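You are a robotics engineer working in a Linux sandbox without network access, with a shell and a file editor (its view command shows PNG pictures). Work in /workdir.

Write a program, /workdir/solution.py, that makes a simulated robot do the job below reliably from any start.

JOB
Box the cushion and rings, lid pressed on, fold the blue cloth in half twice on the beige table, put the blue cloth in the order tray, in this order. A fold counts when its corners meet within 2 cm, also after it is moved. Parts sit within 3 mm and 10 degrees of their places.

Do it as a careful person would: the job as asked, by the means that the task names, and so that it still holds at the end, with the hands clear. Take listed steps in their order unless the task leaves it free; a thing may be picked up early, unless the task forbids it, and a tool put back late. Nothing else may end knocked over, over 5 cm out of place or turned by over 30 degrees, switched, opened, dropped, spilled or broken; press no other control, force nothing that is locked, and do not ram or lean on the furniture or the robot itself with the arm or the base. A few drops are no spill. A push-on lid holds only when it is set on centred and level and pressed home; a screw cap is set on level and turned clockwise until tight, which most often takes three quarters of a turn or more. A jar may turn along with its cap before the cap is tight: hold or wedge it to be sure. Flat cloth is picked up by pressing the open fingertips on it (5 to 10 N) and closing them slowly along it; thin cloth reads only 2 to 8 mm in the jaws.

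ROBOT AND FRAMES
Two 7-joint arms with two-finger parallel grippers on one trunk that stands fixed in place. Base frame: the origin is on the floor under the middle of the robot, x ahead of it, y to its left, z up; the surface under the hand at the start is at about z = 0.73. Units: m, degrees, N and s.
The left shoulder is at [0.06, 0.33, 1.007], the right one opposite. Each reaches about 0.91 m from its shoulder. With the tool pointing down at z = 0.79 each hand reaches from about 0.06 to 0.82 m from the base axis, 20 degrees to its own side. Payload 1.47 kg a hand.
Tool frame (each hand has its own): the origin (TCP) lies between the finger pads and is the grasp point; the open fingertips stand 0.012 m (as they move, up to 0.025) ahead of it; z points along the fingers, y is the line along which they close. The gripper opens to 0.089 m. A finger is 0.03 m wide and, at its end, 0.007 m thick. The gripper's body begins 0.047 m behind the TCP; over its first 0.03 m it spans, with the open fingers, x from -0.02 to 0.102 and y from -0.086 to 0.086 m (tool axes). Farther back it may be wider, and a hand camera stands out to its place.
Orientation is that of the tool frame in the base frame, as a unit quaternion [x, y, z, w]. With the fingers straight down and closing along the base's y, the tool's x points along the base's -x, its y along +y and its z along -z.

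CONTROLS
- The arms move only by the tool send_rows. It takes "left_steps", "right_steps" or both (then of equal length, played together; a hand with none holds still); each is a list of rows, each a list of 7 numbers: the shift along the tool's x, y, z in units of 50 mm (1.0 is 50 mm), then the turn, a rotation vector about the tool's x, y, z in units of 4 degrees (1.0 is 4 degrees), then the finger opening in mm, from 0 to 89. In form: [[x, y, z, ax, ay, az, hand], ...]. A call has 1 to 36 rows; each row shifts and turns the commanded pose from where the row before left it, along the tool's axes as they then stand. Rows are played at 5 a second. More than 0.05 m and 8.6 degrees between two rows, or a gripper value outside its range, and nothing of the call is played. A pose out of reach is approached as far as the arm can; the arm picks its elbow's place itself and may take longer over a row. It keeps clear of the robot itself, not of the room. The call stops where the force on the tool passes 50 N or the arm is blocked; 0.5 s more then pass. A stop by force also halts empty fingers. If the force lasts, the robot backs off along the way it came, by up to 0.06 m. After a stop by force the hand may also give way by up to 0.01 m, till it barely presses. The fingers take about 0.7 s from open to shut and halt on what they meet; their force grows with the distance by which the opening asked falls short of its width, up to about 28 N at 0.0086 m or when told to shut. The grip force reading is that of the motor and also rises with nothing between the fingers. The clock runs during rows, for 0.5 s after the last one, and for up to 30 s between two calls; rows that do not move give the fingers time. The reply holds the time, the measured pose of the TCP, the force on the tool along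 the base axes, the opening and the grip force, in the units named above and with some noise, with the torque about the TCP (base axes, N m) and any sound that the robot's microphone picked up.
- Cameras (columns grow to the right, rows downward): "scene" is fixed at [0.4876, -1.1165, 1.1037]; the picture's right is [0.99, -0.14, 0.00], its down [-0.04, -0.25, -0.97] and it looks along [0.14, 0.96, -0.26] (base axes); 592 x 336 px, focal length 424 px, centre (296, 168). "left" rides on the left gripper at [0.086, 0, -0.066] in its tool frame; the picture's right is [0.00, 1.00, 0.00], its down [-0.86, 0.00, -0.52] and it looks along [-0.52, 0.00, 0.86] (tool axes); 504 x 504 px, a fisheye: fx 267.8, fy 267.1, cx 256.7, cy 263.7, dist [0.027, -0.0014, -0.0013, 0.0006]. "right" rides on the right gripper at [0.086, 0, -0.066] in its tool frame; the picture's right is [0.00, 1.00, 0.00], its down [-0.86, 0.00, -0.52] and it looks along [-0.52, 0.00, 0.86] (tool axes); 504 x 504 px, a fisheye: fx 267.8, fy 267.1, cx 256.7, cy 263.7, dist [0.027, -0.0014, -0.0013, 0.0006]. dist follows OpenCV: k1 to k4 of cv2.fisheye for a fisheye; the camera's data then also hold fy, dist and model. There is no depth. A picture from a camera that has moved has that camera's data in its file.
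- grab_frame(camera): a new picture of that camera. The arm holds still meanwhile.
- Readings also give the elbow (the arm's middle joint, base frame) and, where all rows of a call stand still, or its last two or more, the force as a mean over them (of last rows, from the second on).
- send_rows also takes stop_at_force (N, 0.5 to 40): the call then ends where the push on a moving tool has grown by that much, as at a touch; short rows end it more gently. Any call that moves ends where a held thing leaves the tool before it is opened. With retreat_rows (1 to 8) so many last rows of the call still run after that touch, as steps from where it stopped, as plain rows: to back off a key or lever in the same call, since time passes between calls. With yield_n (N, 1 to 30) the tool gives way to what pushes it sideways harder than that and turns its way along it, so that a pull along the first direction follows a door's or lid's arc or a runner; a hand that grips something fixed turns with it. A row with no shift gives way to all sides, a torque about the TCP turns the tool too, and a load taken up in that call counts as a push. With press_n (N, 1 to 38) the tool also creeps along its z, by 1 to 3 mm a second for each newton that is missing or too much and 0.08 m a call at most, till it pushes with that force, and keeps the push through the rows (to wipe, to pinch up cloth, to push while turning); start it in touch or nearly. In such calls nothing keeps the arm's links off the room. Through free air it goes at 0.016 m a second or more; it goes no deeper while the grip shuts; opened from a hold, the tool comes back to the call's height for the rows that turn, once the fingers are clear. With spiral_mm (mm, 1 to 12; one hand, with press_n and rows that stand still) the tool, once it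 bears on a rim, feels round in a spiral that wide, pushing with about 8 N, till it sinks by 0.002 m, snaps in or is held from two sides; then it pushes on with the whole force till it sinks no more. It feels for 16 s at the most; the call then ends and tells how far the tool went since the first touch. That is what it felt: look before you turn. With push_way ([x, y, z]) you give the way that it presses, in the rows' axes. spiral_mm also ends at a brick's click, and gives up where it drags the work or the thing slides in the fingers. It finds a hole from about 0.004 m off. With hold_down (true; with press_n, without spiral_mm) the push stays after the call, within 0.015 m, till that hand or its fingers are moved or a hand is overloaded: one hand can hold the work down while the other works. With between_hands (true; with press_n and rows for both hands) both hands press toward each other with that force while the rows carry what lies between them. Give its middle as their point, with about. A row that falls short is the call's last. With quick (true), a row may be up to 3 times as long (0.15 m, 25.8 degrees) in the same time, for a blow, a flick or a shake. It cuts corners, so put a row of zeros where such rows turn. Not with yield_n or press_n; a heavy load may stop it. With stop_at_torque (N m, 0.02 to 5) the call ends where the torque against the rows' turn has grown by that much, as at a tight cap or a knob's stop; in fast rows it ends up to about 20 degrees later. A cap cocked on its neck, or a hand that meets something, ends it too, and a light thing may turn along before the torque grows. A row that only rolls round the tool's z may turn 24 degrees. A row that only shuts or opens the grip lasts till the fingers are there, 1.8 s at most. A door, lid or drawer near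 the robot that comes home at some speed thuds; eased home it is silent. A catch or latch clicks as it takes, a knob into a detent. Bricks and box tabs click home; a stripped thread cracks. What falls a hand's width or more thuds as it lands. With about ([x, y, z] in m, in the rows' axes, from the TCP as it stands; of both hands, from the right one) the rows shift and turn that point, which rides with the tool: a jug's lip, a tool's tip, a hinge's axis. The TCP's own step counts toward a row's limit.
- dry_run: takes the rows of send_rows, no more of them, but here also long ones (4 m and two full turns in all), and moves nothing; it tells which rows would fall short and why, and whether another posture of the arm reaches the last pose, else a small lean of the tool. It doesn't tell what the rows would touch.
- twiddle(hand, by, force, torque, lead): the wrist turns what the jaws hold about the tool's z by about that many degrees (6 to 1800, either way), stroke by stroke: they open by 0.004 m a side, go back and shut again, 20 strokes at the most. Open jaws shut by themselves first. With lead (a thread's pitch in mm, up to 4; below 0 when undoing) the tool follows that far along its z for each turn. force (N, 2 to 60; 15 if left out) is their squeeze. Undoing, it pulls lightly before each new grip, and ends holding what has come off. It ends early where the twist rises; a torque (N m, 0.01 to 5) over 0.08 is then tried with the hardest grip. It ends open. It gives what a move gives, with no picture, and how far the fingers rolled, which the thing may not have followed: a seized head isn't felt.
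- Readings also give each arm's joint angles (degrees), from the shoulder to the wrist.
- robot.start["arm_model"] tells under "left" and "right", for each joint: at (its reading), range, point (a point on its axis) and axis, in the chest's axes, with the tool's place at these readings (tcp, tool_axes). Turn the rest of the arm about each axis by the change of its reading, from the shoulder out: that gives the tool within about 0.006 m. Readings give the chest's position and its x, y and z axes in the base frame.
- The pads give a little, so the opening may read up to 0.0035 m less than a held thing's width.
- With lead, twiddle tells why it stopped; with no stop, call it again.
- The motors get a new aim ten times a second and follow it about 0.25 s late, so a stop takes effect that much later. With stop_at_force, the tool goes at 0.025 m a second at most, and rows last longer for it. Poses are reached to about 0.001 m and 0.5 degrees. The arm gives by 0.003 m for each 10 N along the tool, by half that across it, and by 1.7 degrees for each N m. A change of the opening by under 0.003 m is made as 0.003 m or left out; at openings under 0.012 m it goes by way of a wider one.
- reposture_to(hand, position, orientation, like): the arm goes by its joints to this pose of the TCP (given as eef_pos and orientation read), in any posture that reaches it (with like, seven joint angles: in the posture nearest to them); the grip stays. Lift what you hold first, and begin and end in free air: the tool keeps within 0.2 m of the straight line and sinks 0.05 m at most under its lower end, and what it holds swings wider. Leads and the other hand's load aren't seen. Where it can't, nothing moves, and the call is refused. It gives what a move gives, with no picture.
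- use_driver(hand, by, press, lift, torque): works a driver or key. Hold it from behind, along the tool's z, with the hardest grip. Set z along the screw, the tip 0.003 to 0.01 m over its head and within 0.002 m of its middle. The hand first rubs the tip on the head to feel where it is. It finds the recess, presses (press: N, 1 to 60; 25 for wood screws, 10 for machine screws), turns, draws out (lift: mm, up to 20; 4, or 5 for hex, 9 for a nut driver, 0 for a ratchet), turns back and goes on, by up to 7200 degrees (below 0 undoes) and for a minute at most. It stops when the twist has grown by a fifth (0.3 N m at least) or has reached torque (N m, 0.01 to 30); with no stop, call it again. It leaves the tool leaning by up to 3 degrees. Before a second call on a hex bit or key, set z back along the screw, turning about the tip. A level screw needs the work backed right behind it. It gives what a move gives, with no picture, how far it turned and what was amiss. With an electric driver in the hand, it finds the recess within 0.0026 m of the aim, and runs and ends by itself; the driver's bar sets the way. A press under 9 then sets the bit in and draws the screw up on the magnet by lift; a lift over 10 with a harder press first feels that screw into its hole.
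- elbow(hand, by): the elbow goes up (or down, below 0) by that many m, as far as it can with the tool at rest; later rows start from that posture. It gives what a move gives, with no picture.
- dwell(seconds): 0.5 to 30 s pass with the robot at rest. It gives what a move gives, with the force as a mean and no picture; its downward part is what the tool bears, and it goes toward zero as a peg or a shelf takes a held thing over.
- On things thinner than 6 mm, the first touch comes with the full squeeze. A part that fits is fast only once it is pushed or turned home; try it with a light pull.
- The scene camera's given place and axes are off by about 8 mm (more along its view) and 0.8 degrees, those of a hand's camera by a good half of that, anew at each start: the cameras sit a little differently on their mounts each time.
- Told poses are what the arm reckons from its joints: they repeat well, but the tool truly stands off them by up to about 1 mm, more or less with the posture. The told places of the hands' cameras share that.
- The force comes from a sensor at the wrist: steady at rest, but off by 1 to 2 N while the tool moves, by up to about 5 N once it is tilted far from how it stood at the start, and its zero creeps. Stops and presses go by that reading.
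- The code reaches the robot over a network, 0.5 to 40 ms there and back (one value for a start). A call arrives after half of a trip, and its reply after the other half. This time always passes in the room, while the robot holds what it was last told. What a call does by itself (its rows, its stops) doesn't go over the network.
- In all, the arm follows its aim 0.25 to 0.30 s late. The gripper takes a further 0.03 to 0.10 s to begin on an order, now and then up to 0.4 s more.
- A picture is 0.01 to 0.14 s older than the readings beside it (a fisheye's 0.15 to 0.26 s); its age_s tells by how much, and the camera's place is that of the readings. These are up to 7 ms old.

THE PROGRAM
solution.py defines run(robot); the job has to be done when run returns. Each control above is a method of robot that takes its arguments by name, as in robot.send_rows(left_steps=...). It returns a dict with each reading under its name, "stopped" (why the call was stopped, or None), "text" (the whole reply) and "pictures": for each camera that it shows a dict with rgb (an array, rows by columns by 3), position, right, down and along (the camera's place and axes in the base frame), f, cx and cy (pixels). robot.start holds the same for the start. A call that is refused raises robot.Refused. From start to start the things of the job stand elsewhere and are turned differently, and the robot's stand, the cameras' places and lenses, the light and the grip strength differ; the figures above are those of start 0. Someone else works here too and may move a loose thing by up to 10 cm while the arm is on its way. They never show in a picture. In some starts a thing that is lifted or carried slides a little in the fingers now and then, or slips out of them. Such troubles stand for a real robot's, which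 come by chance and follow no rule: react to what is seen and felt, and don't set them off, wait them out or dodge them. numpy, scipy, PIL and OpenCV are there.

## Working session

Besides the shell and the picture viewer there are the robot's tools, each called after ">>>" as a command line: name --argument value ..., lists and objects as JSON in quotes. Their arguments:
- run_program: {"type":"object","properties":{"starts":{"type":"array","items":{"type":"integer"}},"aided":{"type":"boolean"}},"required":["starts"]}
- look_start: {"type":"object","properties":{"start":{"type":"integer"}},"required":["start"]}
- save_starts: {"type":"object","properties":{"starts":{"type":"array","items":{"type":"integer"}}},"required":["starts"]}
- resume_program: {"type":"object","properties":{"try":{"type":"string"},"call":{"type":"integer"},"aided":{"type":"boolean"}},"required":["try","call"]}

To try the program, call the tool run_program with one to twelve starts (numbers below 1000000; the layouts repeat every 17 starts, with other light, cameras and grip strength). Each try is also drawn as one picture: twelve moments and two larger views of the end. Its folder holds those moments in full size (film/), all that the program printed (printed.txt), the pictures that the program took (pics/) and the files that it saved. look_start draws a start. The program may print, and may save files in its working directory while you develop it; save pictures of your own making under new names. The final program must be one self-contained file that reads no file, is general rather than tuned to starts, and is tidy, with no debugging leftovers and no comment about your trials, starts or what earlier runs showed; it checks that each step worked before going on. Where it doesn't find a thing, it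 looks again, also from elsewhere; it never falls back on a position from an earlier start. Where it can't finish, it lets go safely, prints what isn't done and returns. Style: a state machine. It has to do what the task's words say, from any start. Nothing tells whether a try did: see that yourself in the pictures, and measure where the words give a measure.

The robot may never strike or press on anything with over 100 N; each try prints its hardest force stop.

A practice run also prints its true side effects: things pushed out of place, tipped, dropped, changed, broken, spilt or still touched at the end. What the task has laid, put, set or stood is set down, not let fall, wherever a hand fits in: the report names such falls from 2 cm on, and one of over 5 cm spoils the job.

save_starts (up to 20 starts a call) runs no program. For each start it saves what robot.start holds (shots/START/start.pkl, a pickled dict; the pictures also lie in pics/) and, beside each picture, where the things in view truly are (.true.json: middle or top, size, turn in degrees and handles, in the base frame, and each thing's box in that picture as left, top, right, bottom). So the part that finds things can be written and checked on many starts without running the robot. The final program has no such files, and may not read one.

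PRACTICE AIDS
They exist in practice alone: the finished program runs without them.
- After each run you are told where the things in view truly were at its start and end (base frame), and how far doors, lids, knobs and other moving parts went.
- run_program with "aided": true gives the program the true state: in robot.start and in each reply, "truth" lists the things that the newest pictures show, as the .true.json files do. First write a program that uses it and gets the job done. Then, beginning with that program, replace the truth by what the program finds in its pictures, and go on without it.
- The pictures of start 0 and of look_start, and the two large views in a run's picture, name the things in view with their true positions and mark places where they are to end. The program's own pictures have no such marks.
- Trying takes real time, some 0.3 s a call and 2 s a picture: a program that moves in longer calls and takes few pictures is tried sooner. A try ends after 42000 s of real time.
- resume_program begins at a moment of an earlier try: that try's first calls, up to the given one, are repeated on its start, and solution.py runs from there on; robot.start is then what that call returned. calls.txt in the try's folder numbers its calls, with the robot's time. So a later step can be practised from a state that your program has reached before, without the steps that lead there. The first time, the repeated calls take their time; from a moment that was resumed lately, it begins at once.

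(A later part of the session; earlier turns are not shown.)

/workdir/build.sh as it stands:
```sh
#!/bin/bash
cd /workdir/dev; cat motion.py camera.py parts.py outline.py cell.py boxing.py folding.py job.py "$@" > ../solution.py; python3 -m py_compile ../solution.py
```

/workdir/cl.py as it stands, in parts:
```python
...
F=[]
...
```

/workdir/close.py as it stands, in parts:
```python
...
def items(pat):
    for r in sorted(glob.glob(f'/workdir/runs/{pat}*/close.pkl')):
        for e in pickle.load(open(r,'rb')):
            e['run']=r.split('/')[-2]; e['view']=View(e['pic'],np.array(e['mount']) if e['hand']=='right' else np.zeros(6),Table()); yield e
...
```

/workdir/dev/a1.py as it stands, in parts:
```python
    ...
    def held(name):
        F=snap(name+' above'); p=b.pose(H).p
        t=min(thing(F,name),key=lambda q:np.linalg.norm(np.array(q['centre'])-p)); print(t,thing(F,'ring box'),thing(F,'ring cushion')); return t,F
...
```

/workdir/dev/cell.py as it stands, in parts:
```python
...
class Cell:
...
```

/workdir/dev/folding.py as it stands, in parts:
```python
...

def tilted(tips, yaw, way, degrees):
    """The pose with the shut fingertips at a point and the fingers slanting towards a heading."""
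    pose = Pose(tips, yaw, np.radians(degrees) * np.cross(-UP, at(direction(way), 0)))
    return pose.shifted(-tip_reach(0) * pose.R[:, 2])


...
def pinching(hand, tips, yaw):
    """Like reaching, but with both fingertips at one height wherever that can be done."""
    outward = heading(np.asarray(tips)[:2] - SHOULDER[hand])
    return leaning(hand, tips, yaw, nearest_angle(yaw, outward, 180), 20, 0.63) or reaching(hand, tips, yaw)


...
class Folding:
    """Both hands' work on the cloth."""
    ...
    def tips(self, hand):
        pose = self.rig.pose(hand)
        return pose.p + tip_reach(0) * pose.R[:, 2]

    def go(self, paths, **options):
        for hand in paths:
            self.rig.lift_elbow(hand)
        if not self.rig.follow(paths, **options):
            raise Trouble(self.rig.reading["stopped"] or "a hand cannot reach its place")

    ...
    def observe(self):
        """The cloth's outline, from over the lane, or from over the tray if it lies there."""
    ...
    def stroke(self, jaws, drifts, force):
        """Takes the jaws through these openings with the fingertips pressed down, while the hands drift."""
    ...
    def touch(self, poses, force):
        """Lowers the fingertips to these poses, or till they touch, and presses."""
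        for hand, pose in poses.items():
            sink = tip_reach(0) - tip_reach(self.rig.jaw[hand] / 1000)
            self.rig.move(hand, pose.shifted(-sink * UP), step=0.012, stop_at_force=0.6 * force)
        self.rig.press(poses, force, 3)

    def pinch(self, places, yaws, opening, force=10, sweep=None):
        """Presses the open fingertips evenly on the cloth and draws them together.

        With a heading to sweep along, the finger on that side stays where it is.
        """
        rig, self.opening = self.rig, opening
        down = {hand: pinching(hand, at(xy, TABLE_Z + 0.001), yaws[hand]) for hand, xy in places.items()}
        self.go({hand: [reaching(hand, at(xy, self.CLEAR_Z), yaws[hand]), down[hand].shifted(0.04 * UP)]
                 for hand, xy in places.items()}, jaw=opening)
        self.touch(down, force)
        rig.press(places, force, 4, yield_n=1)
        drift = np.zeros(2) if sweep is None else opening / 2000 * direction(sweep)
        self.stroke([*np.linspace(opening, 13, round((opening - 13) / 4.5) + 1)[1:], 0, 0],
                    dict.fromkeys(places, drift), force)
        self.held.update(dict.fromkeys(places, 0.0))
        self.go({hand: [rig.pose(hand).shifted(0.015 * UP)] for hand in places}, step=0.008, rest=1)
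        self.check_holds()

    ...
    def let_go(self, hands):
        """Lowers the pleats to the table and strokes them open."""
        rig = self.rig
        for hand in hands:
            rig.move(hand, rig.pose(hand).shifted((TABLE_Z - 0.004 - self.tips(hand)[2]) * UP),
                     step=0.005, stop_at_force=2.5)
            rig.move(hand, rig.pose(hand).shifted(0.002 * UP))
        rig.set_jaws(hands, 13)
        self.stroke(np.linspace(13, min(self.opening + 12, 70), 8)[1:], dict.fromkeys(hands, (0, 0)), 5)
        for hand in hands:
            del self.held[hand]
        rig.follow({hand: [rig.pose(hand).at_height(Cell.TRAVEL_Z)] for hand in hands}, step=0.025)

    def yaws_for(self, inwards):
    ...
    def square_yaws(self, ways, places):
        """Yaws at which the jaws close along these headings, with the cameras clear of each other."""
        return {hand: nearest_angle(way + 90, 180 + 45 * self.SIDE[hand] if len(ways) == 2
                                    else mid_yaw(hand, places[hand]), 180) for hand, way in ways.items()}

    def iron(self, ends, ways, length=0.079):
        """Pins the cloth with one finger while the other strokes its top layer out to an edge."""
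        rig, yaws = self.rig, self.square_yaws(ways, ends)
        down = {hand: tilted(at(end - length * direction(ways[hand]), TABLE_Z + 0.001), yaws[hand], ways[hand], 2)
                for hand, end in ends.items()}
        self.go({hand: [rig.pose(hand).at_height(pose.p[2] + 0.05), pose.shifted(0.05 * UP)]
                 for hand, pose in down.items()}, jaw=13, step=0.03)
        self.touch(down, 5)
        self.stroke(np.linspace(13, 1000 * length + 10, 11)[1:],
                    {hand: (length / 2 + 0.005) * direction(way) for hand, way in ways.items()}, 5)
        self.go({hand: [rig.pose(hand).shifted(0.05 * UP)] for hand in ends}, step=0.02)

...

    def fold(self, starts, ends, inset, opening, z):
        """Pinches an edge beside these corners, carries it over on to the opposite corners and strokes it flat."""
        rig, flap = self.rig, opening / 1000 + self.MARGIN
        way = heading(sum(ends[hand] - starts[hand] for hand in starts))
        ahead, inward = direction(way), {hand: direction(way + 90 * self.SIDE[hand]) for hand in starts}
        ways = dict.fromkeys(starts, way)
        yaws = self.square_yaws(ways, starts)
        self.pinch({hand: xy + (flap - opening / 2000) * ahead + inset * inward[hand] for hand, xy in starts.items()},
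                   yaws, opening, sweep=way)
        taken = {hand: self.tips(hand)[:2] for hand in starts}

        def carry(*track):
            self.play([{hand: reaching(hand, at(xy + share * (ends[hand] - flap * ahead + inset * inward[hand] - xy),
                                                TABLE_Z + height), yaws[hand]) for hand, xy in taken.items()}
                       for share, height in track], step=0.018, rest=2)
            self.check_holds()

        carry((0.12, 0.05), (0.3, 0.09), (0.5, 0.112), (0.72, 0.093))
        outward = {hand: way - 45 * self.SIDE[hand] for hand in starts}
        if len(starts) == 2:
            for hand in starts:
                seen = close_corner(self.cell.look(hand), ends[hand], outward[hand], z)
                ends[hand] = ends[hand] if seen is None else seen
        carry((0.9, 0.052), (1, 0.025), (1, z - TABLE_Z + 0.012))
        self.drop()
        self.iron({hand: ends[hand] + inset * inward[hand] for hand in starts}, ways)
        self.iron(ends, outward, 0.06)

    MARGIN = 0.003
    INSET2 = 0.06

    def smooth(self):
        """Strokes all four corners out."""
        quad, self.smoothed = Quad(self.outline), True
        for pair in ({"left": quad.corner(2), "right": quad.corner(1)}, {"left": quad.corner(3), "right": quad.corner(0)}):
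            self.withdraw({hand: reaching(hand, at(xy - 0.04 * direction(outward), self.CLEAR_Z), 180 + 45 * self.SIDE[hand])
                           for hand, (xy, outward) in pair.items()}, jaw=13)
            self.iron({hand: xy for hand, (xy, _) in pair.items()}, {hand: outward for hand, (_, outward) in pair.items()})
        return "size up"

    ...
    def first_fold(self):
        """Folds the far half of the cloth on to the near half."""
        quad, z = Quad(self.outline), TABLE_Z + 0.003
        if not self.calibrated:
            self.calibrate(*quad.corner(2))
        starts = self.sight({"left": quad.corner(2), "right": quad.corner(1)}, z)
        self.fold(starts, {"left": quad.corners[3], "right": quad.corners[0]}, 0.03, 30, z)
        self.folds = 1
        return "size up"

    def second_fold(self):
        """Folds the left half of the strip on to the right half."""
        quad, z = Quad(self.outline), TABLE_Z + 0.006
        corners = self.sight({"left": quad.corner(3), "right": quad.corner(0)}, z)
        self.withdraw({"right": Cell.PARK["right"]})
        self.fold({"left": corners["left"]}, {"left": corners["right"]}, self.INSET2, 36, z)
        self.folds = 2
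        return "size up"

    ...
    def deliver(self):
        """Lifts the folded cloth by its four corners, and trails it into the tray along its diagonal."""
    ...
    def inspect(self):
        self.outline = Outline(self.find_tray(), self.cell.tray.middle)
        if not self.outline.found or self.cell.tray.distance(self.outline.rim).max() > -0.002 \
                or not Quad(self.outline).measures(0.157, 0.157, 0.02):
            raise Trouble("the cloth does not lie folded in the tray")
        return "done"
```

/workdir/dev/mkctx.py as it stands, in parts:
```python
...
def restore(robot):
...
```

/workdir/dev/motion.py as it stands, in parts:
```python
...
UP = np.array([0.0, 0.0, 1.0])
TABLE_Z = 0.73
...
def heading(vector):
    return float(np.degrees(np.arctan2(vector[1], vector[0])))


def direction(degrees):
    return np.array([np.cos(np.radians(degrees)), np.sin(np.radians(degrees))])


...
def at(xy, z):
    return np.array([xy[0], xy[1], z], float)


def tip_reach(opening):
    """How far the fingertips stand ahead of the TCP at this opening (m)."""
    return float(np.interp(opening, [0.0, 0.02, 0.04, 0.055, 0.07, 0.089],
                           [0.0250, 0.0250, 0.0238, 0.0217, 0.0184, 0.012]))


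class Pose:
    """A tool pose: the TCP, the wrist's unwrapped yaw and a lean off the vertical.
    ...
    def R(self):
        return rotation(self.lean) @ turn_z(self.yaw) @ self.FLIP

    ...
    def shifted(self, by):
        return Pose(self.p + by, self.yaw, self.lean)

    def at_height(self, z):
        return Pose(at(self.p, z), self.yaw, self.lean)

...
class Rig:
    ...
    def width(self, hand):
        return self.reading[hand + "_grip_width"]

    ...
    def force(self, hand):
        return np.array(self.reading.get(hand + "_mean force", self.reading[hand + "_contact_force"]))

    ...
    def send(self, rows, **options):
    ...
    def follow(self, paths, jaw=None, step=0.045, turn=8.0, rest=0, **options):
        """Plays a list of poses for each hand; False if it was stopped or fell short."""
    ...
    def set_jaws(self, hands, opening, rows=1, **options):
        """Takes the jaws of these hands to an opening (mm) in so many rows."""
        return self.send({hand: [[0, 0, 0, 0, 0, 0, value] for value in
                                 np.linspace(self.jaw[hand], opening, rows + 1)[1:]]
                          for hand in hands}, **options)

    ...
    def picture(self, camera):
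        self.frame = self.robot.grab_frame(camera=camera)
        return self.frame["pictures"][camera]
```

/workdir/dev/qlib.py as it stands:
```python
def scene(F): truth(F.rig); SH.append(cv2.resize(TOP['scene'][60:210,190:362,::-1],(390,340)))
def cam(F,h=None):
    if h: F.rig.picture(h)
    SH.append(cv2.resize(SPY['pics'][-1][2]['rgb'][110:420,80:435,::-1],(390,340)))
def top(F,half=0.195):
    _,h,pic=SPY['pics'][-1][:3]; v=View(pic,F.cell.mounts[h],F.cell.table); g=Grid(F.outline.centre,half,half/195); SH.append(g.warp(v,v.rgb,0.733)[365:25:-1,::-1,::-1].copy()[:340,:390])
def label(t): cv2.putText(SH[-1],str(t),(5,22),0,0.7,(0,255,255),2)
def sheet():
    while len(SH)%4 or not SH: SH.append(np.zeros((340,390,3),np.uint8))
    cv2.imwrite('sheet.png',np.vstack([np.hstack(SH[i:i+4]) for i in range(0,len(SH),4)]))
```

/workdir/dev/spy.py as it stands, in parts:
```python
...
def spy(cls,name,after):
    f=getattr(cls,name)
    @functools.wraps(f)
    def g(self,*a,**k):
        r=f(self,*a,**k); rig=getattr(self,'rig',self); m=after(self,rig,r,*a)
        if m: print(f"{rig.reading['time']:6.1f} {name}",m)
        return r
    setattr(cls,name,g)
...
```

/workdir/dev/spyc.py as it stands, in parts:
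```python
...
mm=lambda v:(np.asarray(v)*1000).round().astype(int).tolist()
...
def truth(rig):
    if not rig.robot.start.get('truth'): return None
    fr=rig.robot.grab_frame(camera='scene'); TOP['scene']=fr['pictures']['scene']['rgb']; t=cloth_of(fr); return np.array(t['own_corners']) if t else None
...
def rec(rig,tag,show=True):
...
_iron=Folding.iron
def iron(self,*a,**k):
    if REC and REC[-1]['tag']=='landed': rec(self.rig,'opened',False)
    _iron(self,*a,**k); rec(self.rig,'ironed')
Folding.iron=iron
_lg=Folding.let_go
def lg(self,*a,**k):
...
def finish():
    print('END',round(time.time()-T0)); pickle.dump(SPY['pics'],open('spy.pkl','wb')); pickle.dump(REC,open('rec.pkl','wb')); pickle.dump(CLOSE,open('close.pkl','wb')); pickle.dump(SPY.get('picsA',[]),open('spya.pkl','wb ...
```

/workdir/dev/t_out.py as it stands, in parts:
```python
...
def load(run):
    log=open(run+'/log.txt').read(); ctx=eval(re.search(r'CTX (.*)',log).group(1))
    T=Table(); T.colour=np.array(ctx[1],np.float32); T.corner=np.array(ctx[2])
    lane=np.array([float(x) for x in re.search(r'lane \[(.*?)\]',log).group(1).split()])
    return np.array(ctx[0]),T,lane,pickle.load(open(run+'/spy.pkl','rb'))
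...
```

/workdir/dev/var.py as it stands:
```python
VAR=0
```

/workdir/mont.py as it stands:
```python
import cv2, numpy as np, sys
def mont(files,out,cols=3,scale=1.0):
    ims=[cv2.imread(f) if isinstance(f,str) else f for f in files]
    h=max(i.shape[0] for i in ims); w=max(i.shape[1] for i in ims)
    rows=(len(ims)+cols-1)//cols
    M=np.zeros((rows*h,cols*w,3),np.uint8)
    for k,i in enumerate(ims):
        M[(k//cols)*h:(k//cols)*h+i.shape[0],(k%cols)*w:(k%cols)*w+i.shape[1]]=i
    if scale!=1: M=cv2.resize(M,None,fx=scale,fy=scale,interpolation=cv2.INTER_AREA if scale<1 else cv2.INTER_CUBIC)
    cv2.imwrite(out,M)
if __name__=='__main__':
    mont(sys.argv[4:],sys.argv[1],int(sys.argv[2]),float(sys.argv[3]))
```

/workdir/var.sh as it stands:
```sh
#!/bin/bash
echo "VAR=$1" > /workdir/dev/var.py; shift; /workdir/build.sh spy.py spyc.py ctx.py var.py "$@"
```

View /workdir/v/a.png

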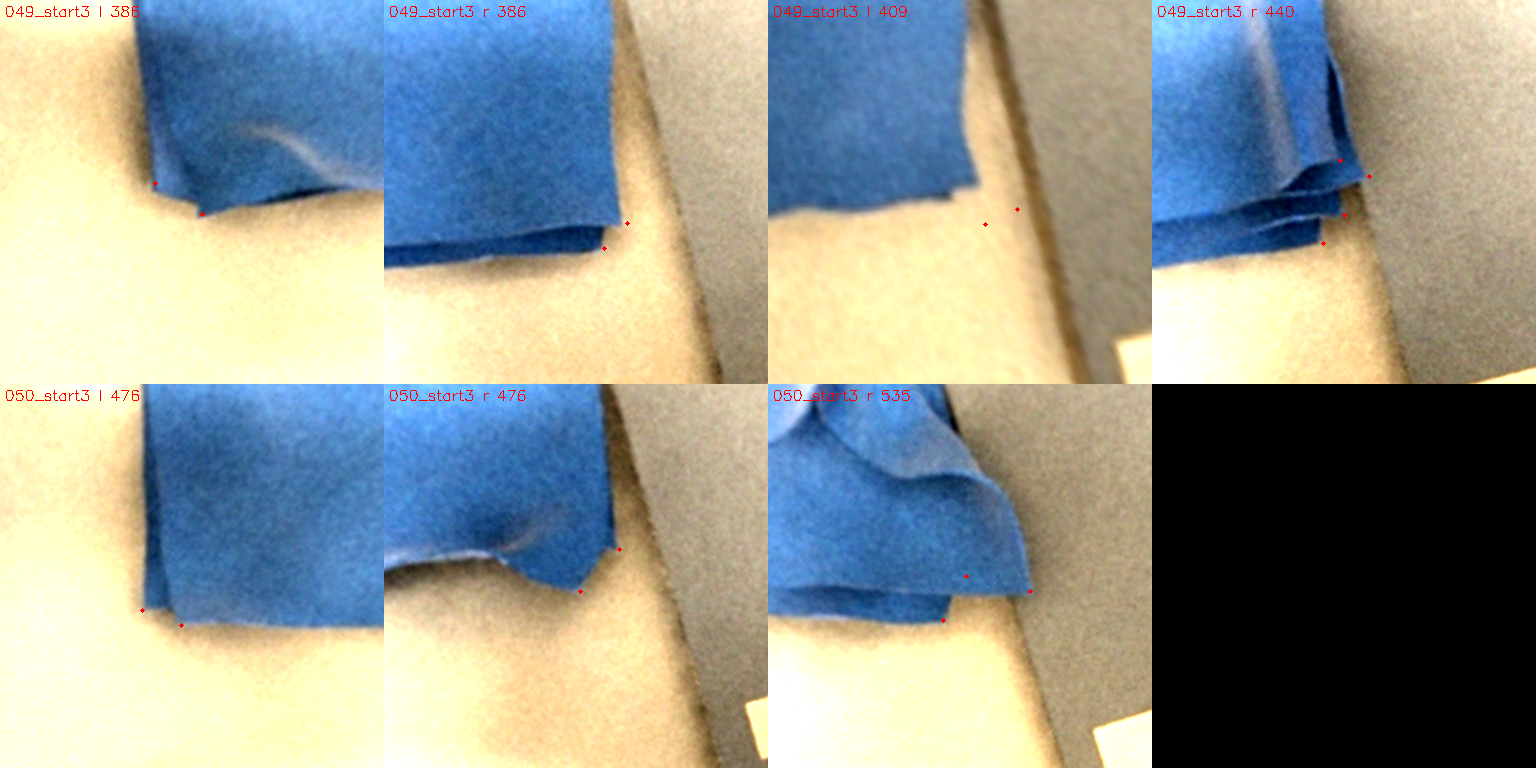

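```bash
cd /workdir && python3 - <<'E'
s=open('dev/folding.py').read()
s=s.replace('''    def pinch(self, places, yaws, opening, force=10, sweep=None):
        """Presses the open fingertips evenly on the cloth and draws them together.

        With a heading to sweep along, the finger on that side stays where it is.
        """
        rig, self.opening = self.rig, opening
        down = {hand: pinching(hand, at(xy, TABLE_Z + 0.001), yaws[hand]) for hand, xy in places.items()}
''','''    def pinch(self, places, yaws, opening, force=10, sweep=None, cant=0):
        """Presses the open fingertips evenly on the cloth and draws them together.

        With a heading to sweep along, the finger on that side stays where it is, higher by the cant.
        """
        rig, self.opening = self.rig, opening
        down = {hand: pinching(hand, at(xy, TABLE_Z + 0.001), yaws[hand]) for hand, xy in places.items()}
        if cant:
            down = {hand: slanted(pose, sweep, cant) for hand, pose in down.items()}
''')
s=s.replace('''def tilted(tips, yaw, way, degrees):
    """The pose with the shut fingertips at a point and the fingers slanting towards a heading."""
    pose = Pose(tips, yaw, np.radians(degrees) * np.cross(-UP, at(direction(way), 0)))
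    return pose.shifted(-tip_reach(0) * pose.R[:, 2])
''','''def slanted(pose, way, degrees):
    """A pose turned about its shut fingertips, so that the fingers slant more towards a heading."""
    turned = Pose(pose.p, pose.yaw, pose.lean + np.radians(degrees) * np.cross(-UP, at(direction(way), 0)))
    return turned.shifted(tip_reach(0) * (pose.R - turned.R)[:, 2])


def tilted(tips, yaw, way, degrees):
    """The pose with the shut fingertips at a point and the fingers slanting towards a heading."""
    return slanted(Pose(tips + tip_reach(0) * UP, yaw), way, degrees)
''')
s=s.replace('''        self.touch(down, 5)
        self.stroke(np.linspace(13, 1000 * length + 10, 11)[1:],
                    {hand: (length / 2 + 0.005) * direction(way) for hand, way in ways.items()}, 5)
''','''        self.touch(down, self.IRON)
        self.stroke(np.linspace(13, 13 + 1000 * length, 11)[1:],
                    {hand: length / 2 * direction(way) for hand, way in ways.items()}, self.IRON)
''')
s=s.replace("def iron(self, ends, ways, length=0.079):","def iron(self, ends, ways, length=0.076):")
s=s.replace("tilted(at(end - length * direction(ways[hand]), TABLE_Z + 0.001), yaws[hand], ways[hand], 2)","tilted(at(end - (length + 0.002) * direction(ways[hand]), TABLE_Z + 0.001), yaws[hand], ways[hand], 2)")
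s=s.replace('''    def fold(self, starts, ends, inset, opening, z):''','''    def fold(self, starts, ends, inset, opening, flap, cant, z):''')
s=s.replace("        rig, flap = self.rig, opening / 1000 + self.MARGIN\n","")
s=s.replace("yaws, opening, sweep=way)\n        taken","yaws, opening, sweep=way, cant=cant)\n        taken")
s=s.replace('''    MARGIN = 0.003
    INSET2 = 0.06
''','''    IRON = 3
    INSET2 = 0.06
''')
s=s.replace("0.03, 30, z)","0.03, 30, 0.033, 0, z)").replace("self.INSET2, 36, z)","self.INSET2, 42, 0.038, 4, z)")
open('dev/folding.py','w').write(s)
E
cat > dev/q8.py <<'E'
spy(Folding,'stroke',lambda s,rig,r,j,d,f:f"{f}N -> "+' '.join(f'{rig.force(h)[2]:.1f} lean {np.degrees(rig.pose(h).lean[:2]).round(1)} z {(s.tips(h)[2]-0.73)*1000:.1f}' for h in d) if j[-1]==0 else None)
def run(robot):
    job=restore(robot); F=job.folding; rig=F.rig
    try:
        F.outline=F.observe(); F.smooth()
        F.outline=F.observe(); top(F); F.first_fold()
        F.outline=F.observe(); top(F); F.second_fold()
        F.outline=F.observe(); top(F,0.12)
        if F.deliver()=='size up': F.outline=F.observe(); F.deliver()
        cam(F,'left')
        try: F.inspect()
        finally: top(F,0.15)
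    except Trouble as e: print('TROUBLE',e)
    finally: sheet(); finish()
E
grep -n "rig\b" dev/folding.py | sed -n 1,5p; sed -n '/def fold(/,/IRON = /p' dev/folding.py | grep -c "rig\."; ./var.sh 0 qlib.py q8.py
```

```text
60:        self.cell, self.rig = cell, cell.rig
73:        pose = self.rig.pose(hand)
78:            self.rig.lift_elbow(hand)
79:        if not self.rig.follow(paths, **options):
80:            raise Trouble(self.rig.reading["stopped"] or "a hand cannot reach its place")
0
```

>>> resume_program --try "029_start3" --call 190 --aided true

```text
start 3: the program ran to its end; ended at 487 s after 111 calls; force stops 0; side effects: none; picture: runs/051_start3/film.png
truly, at the start (base frame, m): ring box middle [0.292, -0.216, 0.747], turned 126.0 degrees; ring cushion middle [0.439, -0.122, 0.751], turned -162.0 degrees; copper ring middle [0.392, -0.191, 0.75], turned 118.0 degrees; copper ring middle [0.266, -0.353, 0.741], turned -18.0 degrees; copper ring middle [0.324, -0.357, 0.741], turned 132.0 degrees; ring box lid middle [0.292, -0.05, 0.754], turned -125.0 degrees; blue cloth middle [0.431, 0.129, 0.746], its own corners [[0.494, 0.043, 0.731], [0.43, 0.132, 0.731], [0.338, 0.237, 0.731], [0.498, 0.132, 0.731]], 28% lying open; beige table top [0.596, 0.152, 0.73], turned 90.0 degrees; order tray top [0.382, 0.446, 0.734], turned -100.0 degrees; grey work board middle [0.377, -0.156, 0.737], turned -75.0 degrees
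truly, at the end (base frame, m): ring box middle [0.619, -0.266, 0.738], turned 180.0 degrees; ring box lid middle [0.619, -0.266, 0.762], turned 180.0 degrees; blue cloth middle [0.307, 0.031, 0.737], its own corners [[0.299, -0.046, 0.741], [0.259, -0.029, 0.751], [0.252, 0.087, 0.747], [0.229, -0.042, 0.734]], 23% lying open; beige table top [0.596, 0.152, 0.73], turned 90.0 degrees; order tray top [0.382, 0.446, 0.734], turned -100.0 degrees; grey work board middle [0.377, -0.156, 0.737], turned -75.0 degrees; order tray middle [0.382, 0.446, 0.744], turned -100.0 degrees
```

```bash
cd /workdir && grep -v CTX runs/051*/log.txt
```

```text
lane [0.33  0.131] tray [0.381 0.445] [0.116 0.115] 80.0
 317.2 observe top1 cover 1.04 true [307, 305, 306, 304] quad [297, 304, 313, 308] flaw 8
 355.4 observe top2 cover 1.06 true [312, 310, 307, 305] quad [303, 308, 312, 306] flaw 7
left mount [-0.4 -3.5 -1.2] [ 0.21 -0.04 -0.02]
 371.6 sight left -1,-2
 371.6 sight right -2,1
 383.3 stroke 10N -> 10.3 lean [-0.1 -0.7] z 1.4 8.5 lean [ 0.3 -0.3] z 2.1
 386.1 pinch l 1.9mm 24N r 2.4mm 25N
 390.1 sight left 3,-1
 390.1 sight right -5,0
 392.7   first_ landed   31,1,5 47,-3,7 slid 3,-1 3,0
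 407.1   first_ ironed   80,-6,0 8,-14,13 slid -7,11 -33,8
 419.5   first_ ironed   77,-5,0 -3,-6,12 slid -11,12 -34,10
 423.6 observe top3 cover 0.54 true [77, 310, 14, 309] quad [148, 320, 157, 312] flaw 9
 431.6 sight left -5,0 -2,6
 431.6 sight right -1,-1
 450.0 stroke 10N -> 10.2 lean [-3.4  0. ] z 1.4
 451.7   second pinched  -77,4,0 -18,292,20 -37,268,43 slid 0,3
 451.7 pinch l 4.9mm 25N
 457.9   second landed   -76,5,-1 -37,57,32 -31,22,23 slid -1,0
 468.9   second ironed   -72,8,-2 -52,121,8 -23,47,25 slid -14,-38 XY 132 3D 132
 478.5   second ironed   -70,4,-7 -47,133,6 -40,17,10 slid -25,-48 XY 141 3D 141
 482.4 observe top4 cover 0.23
 486.5 sight right none
TROUBLE a corner of the cloth does not show clearly
END 516
```

View /workdir/runs/051_start3/sheet.png

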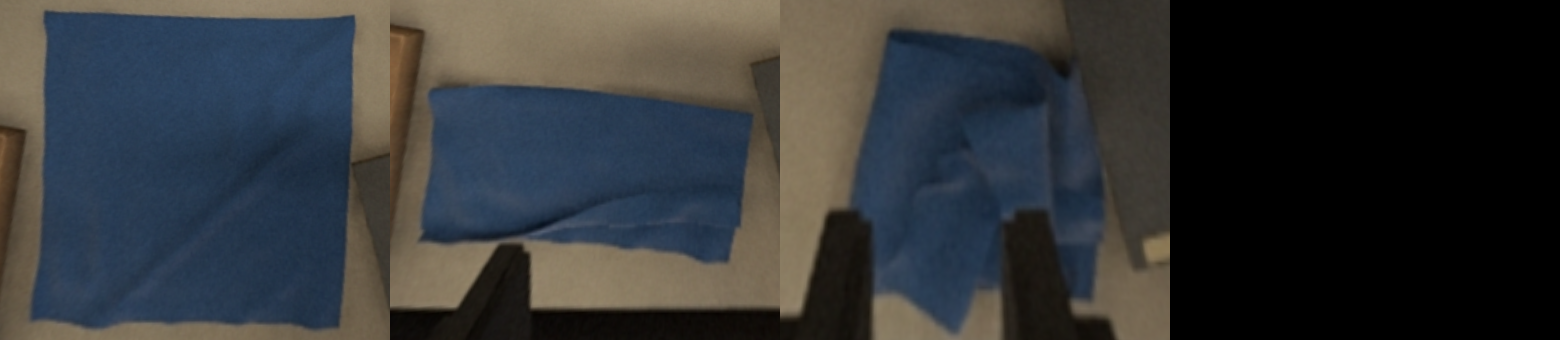

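```bash
cd /workdir && python3 - <<'E'
import pickle,numpy as np
R=pickle.load(open('runs/051_start3/rec.pkl','rb'))
for r in R:
    print(round(r['t'],1),r['state'][:6],r['tag'],((r['C']-[0,0,0.73])*1000).round().astype(int).tolist(),{h[0]:((t-[0,0,.73])*1000).round().astype(int).tolist() for h,t in r['tips'].items()})
E
sed -n '/^2[2-4][0-9]/p' runs/051_start3/calls.txt | cut -c1-150 | tail -32
```

```text
371.6 first_ before [[593, -19, 3], [598, 291, 4], [291, 302, 10], [281, -3, 5]] {'l': [555, 251, 69], 'r': [549, 22, 70]}
386.1 first_ pinched [[562, -16, 5], [573, 289, 12], [297, 302, 10], [284, -2, 4]] {'l': [561, 260, 10], 'r': [560, 13, 10]}
392.7 first_ landed [[315, -2, 10], [341, 298, 17], [294, 301, 10], [284, -3, 5]] {'l': [330, 269, 15], 'r': [313, 26, 14]}
395.0 first_ opened [[311, -4, 19], [348, 298, 15], [294, 302, 9], [284, -3, 5]] {'l': [330, 269, 15], 'r': [313, 26, 14]}
407.1 first_ ironed [[328, -1, 5], [292, 299, 20], [284, 313, 7], [248, 5, 5]] {'l': [336, 269, 39], 'r': [320, 27, 40]}
419.5 first_ ironed [[324, 2, 5], [277, 308, 17], [280, 314, 5], [247, 7, 5]] {'l': [318, 277, 46], 'r': [302, 19, 46]}
438.5 second before [[324, 2, 5], [277, 308, 17], [280, 314, 5], [247, 7, 5]] {'l': [307, 273, 71], 'r': [421, -329, 275]}
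451.7 second pinched [[324, 5, 5], [287, 273, 48], [306, 297, 25], [247, 9, 5]] {'l': [330, 272, 13], 'r': [421, -329, 275]}
457.9 second landed [[323, 2, 6], [292, 24, 29], [286, 59, 38], [247, 7, 5]] {'l': [309, 38, 18], 'r': [421, -329, 275]}
460.0 second opened [[324, 2, 6], [284, 15, 20], [278, 50, 39], [247, 6, 5]] {'l': [309, 38, 18], 'r': [421, -329, 275]}
468.9 second ironed [[310, -36, 6], [287, 11, 31], [258, 85, 14], [238, -28, 4]] {'l': [309, 40, 45], 'r': [422, -329, 275]}
478.5 second ironed [[299, -46, 11], [259, -29, 21], [252, 87, 17], [229, -42, 4]] {'l': [270, 26, 49], 'r': [422, -329, 275]}
220 364.1 s grab_frame
221 365.5 s elbow
222 368.0 s send_rows
223 368.0 s grab_frame
224 369.4 s send_rows
225 369.4 s grab_frame
226 371.6 s send_rows
227 371.6 s grab_frame
228 371.6 s grab_frame
229 371.6 s grab_frame
230 373.8 s send_rows
231 376.3 s send_rows
232 378.5 s send_rows
233 379.6 s send_rows
234 381.0 s send_rows
235 383.3 s send_rows
236 384.4 s elbow
237 386.1 s send_rows
238 386.1 s grab_frame
239 390.1 s send_rows
240 390.1 s grab_frame
241 390.1 s grab_frame
242 392.7 s send_rows
243 392.7 s grab_frame
244 393.9 s send_rows
245 395.0 s send_rows
246 395.0 s grab_frame
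247 396.5 s send_rows
248 399.4 s send_rows
249 402.2 s send_rows
```

```bash
cd /workdir
cat > dev/q9.py <<'E'
def run(robot):
    job=restore(robot); F=job.folding; rig=F.rig
    rig.jaw={'left':0.0,'right':0.0}; F.held={'left':0,'right':0}; LAST['state']='first_fold'; rec(rig,'before',False)
    C=LAST['C0']; o=np.argsort(C[:,1]); LAST['pairs']=[tuple(sorted(o[:2],key=lambda i:C[i,0])),tuple(sorted(o[2:],key=lambda i:C[i,0]))]
    H=('left','right')
    def pics(t):
        for h in H:
            rig.picture(h); SH.append(cv2.resize(SPY['pics'][-1][2]['rgb'][190:365,140:375,::-1],(390,340))); SH[-1]=cv2.convertScaleAbs(SH[-1],alpha=1.8); label(h[0]+' '+t)
    try:
        way=heading(-rig.pose('left').R[:2,1]*np.sign(rig.pose('left').R[0,1])); print(way)
        ends={h:F.tips(h)[:2]+0.033*direction(way) for h in H}; ways=dict.fromkeys(H,way)
        pics('landed'); rig.set_jaws(H,13); rig.set_jaws(H,36,3); F.held.clear(); pics('open'); rec(rig,'open')
        yaws=F.square_yaws(ways,ends); L=0.076
        down={h:tilted(at(ends[h]-(L+0.002)*direction(way),TABLE_Z+0.001),yaws[h],way,{'left':4,'right':6}[h]) for h in H}
        F.go({h:[rig.pose(h).shifted(0.05*UP)] for h in H},step=0.02)
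        F.go({h:[down[h].shifted(0.05*UP)] for h in H},jaw=13); rec(rig,'risen')
        F.touch(down,4); pics('pinned'); rec(rig,'pinned')
        for a,b in ((13,38),(38,63),(63,89)):
            F.stroke(np.linspace(a,b,5)[1:],{h:(b-a)/2000*direction(way) for h in H},4); pics(f'{b}'); rec(rig,f'op {b}')
            print('   ',*[f"{rig.width(h)*1000:.0f} F {rig.force(h).round(1)} z {(F.tips(h)[2]-.73)*1000:.1f}" for h in H])
        F.go({h:[rig.pose(h).shifted(0.05*UP)] for h in H},step=0.02); rec(rig,'up')
    except Trouble as e: print('TROUBLE',e)
    finally: sheet(); finish()
E
./var.sh 0 qlib.py q9.py
```

```text
(no output)
```

>>> resume_program --try "051_start3" --call 242 --aided true

```text
start 3: the program ran to its end; ended at 410 s after 33 calls; force stops 0; side effects: care cloth is still touched; picture: runs/052_start3/film.png
truly, at the start (base frame, m): ring box middle [0.292, -0.216, 0.747], turned 126.0 degrees; ring cushion middle [0.439, -0.122, 0.751], turned -162.0 degrees; copper ring middle [0.392, -0.191, 0.75], turned 118.0 degrees; copper ring middle [0.266, -0.353, 0.741], turned -18.0 degrees; copper ring middle [0.324, -0.357, 0.741], turned 132.0 degrees; ring box lid middle [0.292, -0.05, 0.754], turned -125.0 degrees; blue cloth middle [0.431, 0.129, 0.746], its own corners [[0.494, 0.043, 0.731], [0.43, 0.132, 0.731], [0.338, 0.237, 0.731], [0.498, 0.132, 0.731]], 28% lying open; beige table top [0.596, 0.152, 0.73], turned 90.0 degrees; order tray top [0.382, 0.446, 0.734], turned -100.0 degrees; grey work board middle [0.377, -0.156, 0.737], turned -75.0 degrees
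truly, at the end (base frame, m): ring box middle [0.619, -0.266, 0.738], turned 180.0 degrees; ring box lid middle [0.619, -0.266, 0.762], turned 180.0 degrees; blue cloth middle [0.355, 0.15, 0.736], its own corners [[0.284, -0.002, 0.744], [0.283, 0.301, 0.79], [0.282, 0.303, 0.74], [0.285, -0.005, 0.733]], 48% lying open; beige table top [0.596, 0.152, 0.73], turned 90.0 degrees; order tray middle [0.382, 0.446, 0.744], turned -100.0 degrees; grey work board middle [0.377, -0.156, 0.737], turned -75.0 degrees
```

```bash
cd /workdir && grep -v CTX runs/052*/log.txt
```

```text
lane [0.33  0.131] tray [0.381 0.445] [0.116 0.115] 80.0
177.7310994923367
 392.7   first_ landed   31,1,5 47,-3,7 slid 0,0 0,0
 395.7   first_ open     20,-1,12 57,-3,3 slid 0,1 0,0
 398.0   first_ risen    14,-1,7 57,-3,3 slid 0,1 0,0
 404.8   first_ pinned   14,-1,8 58,-3,1 slid 0,1 0,0
 406.1   first_ op 38    14,-1,8 42,-4,-1 slid 1,1 3,-1
    38 F [0.6 0.1 5.2] z 2.7 38 F [0.8 0.1 4.1] z 4.3
 407.5   first_ op 63    0,2,11 12,-11,17 slid 3,5 3,-1
    64 F [ 0.8 -0.1  3.5] z -0.3 64 F [1.  0.  3.5] z 1.9
 408.9   first_ op 89    -1,3,11 -9,-3,5 slid 0,3 1,-2
    89 F [ 0.4 -0.4  3.8] z -7.5 89 F [1.  0.1 2.8] z -5.0
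 410.1   first_ up       -1,3,11 1,-2,50 slid -12,2 1,-2
END 242
```

View /workdir/runs/052_start3/sheet.png

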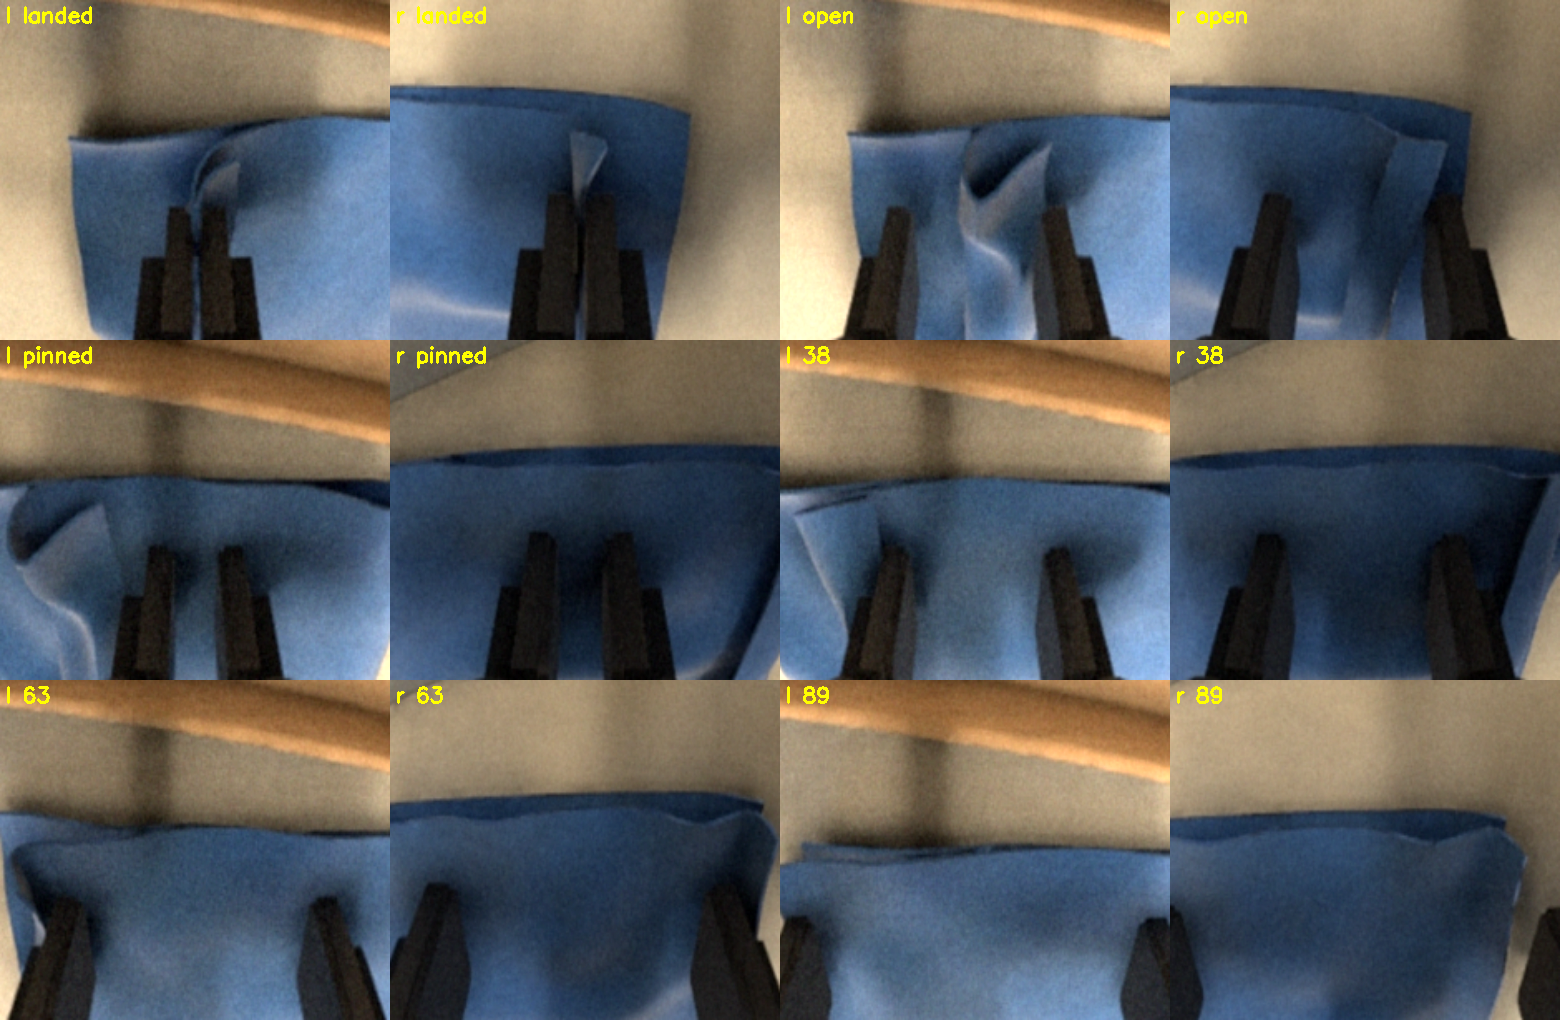

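```bash
cd /workdir && cat > dev/q10.py <<'E'
def run(robot):
    job=restore(robot); F=job.folding; rig=F.rig
    def pics(t,H=('left','right')):
        for h in H:
            rig.picture(h); SH.append(cv2.resize(SPY['pics'][-1][2]['rgb'][170:400,100:410,::-1],(390,340))); SH[-1]=cv2.convertScaleAbs(SH[-1],alpha=1.8); label(h[0]+' '+t)
        print(t,mm(truth(rig)-[0,0,.73]))
    try:
        pics('up')
        F.go({'right':[Cell.PARK['right']]})
        t=F.tips('left'); F.go({'right':[tilted(t+(-0.04,-0.17,0.0),90,90,25)]},rest=2); pics('side',['right'])
        rig.set_jaws(['left'],60,2); pics('60',['left'])
    except Trouble as e: print('TROUBLE',e)
    finally: sheet(); finish()
E
./var.sh 0 qlib.py q10.py; tail -2 runs/052_start3/calls.txt; ls runs/052_start3/film; python3 -c "
import cv2; a=cv2.imread('runs/052_start3/film.png'); print(a.shape); cv2.imwrite('v/a.png',a[a.shape[0]*3//5:])"
```

```text
274 410.1 s send_rows
275 410.1 s grab_frame
00_314s.png
01_332s.png
02_369s.png
03_390s.png
04_393s.png
05_393s.png
06_396s.png
07_405s.png
08_406s.png
09_408s.png
10_410s.png
11_410s.png
(1000, 1280, 3)
```

View /workdir/v/a.png

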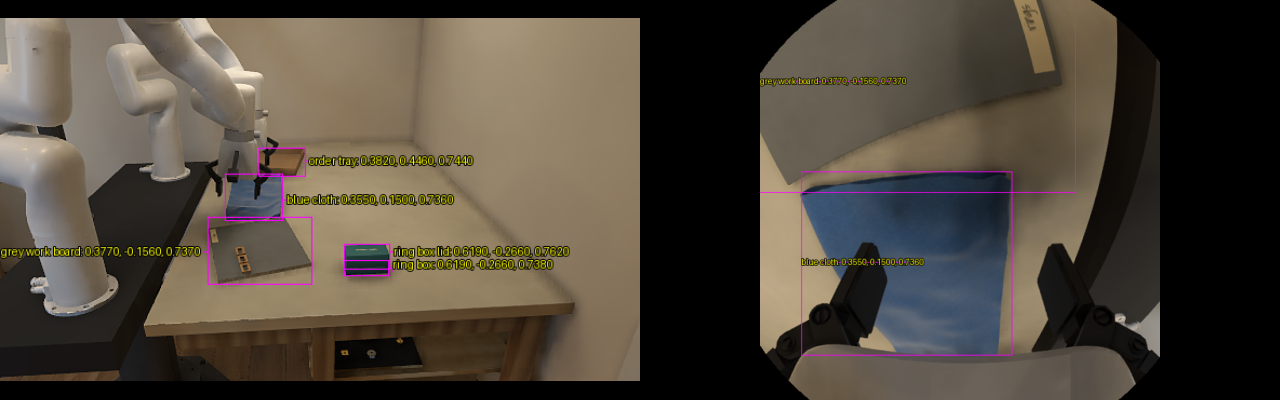

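>>> resume_program --try "052_start3" --call 275 --aided true

```text
start 3: the program ran to its end; ended at 420 s after 12 calls; force stops 0; side effects: none; picture: runs/053_start3/film.png
truly, at the start (base frame, m): ring box middle [0.292, -0.216, 0.747], turned 126.0 degrees; ring cushion middle [0.439, -0.122, 0.751], turned -162.0 degrees; copper ring middle [0.392, -0.191, 0.75], turned 118.0 degrees; copper ring middle [0.266, -0.353, 0.741], turned -18.0 degrees; copper ring middle [0.324, -0.357, 0.741], turned 132.0 degrees; ring box lid middle [0.292, -0.05, 0.754], turned -125.0 degrees; blue cloth middle [0.431, 0.129, 0.746], its own corners [[0.494, 0.043, 0.731], [0.43, 0.132, 0.731], [0.338, 0.237, 0.731], [0.498, 0.132, 0.731]], 28% lying open; beige table top [0.596, 0.152, 0.73], turned 90.0 degrees; order tray top [0.382, 0.446, 0.734], turned -100.0 degrees; grey work board middle [0.377, -0.156, 0.737], turned -75.0 degrees
truly, at the end (base frame, m): ring box middle [0.619, -0.266, 0.738], turned 180.0 degrees; ring box lid middle [0.619, -0.266, 0.762], turned 180.0 degrees; blue cloth middle [0.355, 0.15, 0.733], its own corners [[0.284, -0.002, 0.744], [0.28, 0.305, 0.747], [0.282, 0.305, 0.736], [0.285, -0.005, 0.733]], 50% lying open; beige table top [0.596, 0.152, 0.73], turned 90.0 degrees; order tray top [0.382, 0.446, 0.734], turned -100.0 degrees; order tray middle [0.382, 0.446, 0.744], turned -100.0 degrees; grey work board middle [0.377, -0.156, 0.737], turned -75.0 degrees
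```

```bash
cd /workdir && grep -v CTX runs/053*/log.txt; cat runs/053*/printed.txt | tail -5
```

```text
lane [0.33  0.131] tray [0.381 0.445] [0.116 0.115] 80.0
up [[284, -2, 14], [283, 301, 60], [282, 303, 10], [285, -5, 3]]
side [[284, -2, 14], [283, 301, 60], [282, 303, 10], [285, -5, 3]]
60 [[284, -2, 14], [280, 305, 17], [282, 305, 6], [285, -5, 3]]
END 124
```

View /workdir/runs/053_start3/sheet.png

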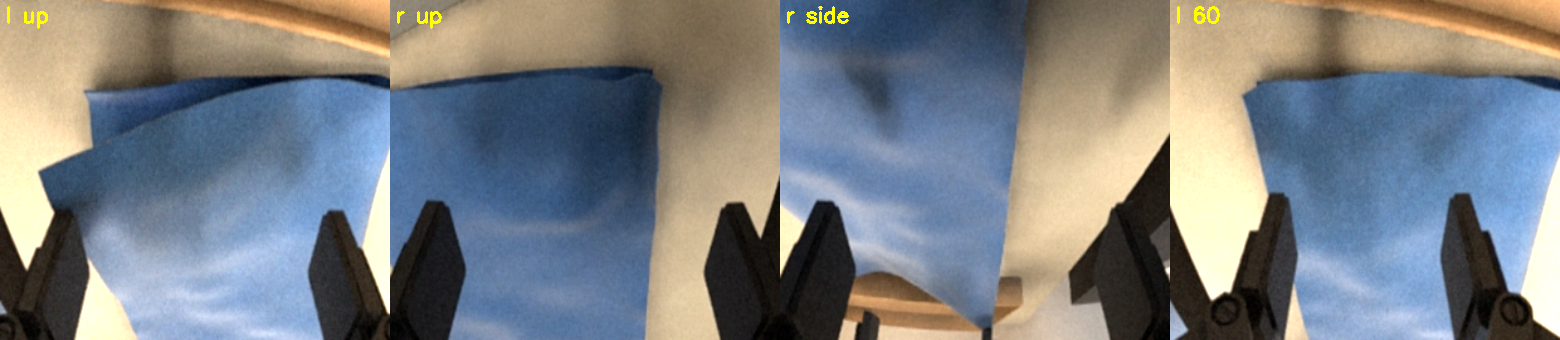

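```bash
cd /workdir
python3 - <<'E'
s=open('dev/folding.py').read()
a=s.index('    def iron('); b=s.index('    def fold(')
s=s[:a]+'''    def lift_off(self, hands):
        """Raises the fingers from the cloth, moving the jaws to shed a hem that clings to a tip."""
        rig = self.rig
        self.go({hand: [rig.pose(hand).shifted(0.025 * UP)] for hand in hands}, step=0.013)
        rig.send({hand: [[0, 0, 0, 0, 0, 0, max(13, rig.jaw[hand] - less)] for less in (30, 30, 0, 0)] for hand in hands})
        self.go({hand: [rig.pose(hand).shifted(0.025 * UP)] for hand in hands})

    def iron(self, ends, ways, length=0.076, slant=5):
        """Pins the cloth with one finger while the other skims its top layer out to an edge."""
        rig, yaws = self.rig, self.square_yaws(ways, ends)
        down = {hand: tilted(at(end - (length + 0.002) * direction(ways[hand]), TABLE_Z + 0.001),
                             yaws[hand], ways[hand], slant) for hand, end in ends.items()}
        self.go({hand: [rig.pose(hand).at_height(pose.p[2] + 0.05), pose.shifted(0.05 * UP)]
                 for hand, pose in down.items()}, jaw=13, step=0.03)
        self.touch(down, 4)
        self.stroke(np.linspace(13, 13 + 1000 * length, 11)[1:],
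                    {hand: length / 2 * direction(way) for hand, way in ways.items()}, 4)
        self.lift_off(ends)

    def drop(self):
        """Opens the jaws and rises, for pleats that are held just over the table."""
        rig, hands = self.rig, list(self.held)
        rig.set_jaws(hands, 13)
        rig.set_jaws(hands, 36, 3)
        self.held.clear()
        self.go({hand: [rig.pose(hand).shifted(0.045 * UP)] for hand in hands}, step=0.02)

'''+s[b:]
s=s.replace('''        self.iron(ends, outward, 0.06)

    IRON = 3
    INSET2 = 0.06
''','''        if len(starts) == 1:
            self.iron(ends, outward)

    INSET2 = 0.05
''')
s=s.replace('''        rig.follow({hand: [rig.pose(hand).at_height(Cell.TRAVEL_Z)] for hand in hands}, step=0.025)
''','''        self.lift_off(hands)
''')
s=s.replace("{hand: outward for hand, (_, outward) in pair.items()})","{hand: outward for hand, (_, outward) in pair.items()}, slant=3)")
open('dev/folding.py','w').write(s)
s=open('dev/spyc.py').read()
s=s.replace("    _iron(self,*a,**k); rec(self.rig,'ironed')","    _iron(self,*a,**k); rec(self.rig,'ironed')")
s=s.replace("_lg=Folding.let_go","""_lo=Folding.lift_off
def lo(self,*a,**k):
    rec(self.rig,'stroked',LAST.get('verbose')); _lo(self,*a,**k)
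Folding.lift_off=lo
_lg=Folding.let_go""")
open('dev/spyc.py','w').write(s)
E
sed -i '1s/.*/LAST["verbose"]=True/' dev/q8.py; ./var.sh 0 qlib.py q8.py
```

```text
(no output)
```

>>> resume_program --try "029_start3" --call 190 --aided true

```text
start 3: the program ran to its end; ended at 554 s after 147 calls; force stops 0; side effects: none; picture: runs/054_start3/film.png
truly, at the start (base frame, m): ring box middle [0.292, -0.216, 0.747], turned 126.0 degrees; ring cushion middle [0.439, -0.122, 0.751], turned -162.0 degrees; copper ring middle [0.392, -0.191, 0.75], turned 118.0 degrees; copper ring middle [0.266, -0.353, 0.741], turned -18.0 degrees; copper ring middle [0.324, -0.357, 0.741], turned 132.0 degrees; ring box lid middle [0.292, -0.05, 0.754], turned -125.0 degrees; blue cloth middle [0.431, 0.129, 0.746], its own corners [[0.494, 0.043, 0.731], [0.43, 0.132, 0.731], [0.338, 0.237, 0.731], [0.498, 0.132, 0.731]], 28% lying open; beige table top [0.596, 0.152, 0.73], turned 90.0 degrees; order tray top [0.382, 0.446, 0.734], turned -100.0 degrees; grey work board middle [0.377, -0.156, 0.737], turned -75.0 degrees
truly, at the end (base frame, m): ring box middle [0.619, -0.266, 0.738], turned 180.0 degrees; ring box lid middle [0.619, -0.266, 0.762], turned 180.0 degrees; blue cloth middle [0.372, 0.44, 0.746], its own corners [[0.318, 0.529, 0.76], [0.319, 0.527, 0.761], [0.318, 0.528, 0.77], [0.321, 0.525, 0.746]], 22% lying open; beige table top [0.596, 0.152, 0.73], turned 90.0 degrees; order tray top [0.375, 0.441, 0.734], turned -97.0 degrees; order tray middle [0.375, 0.441, 0.744], turned -97.0 degrees; grey work board middle [0.377, -0.156, 0.737], turned -75.0 degrees
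```

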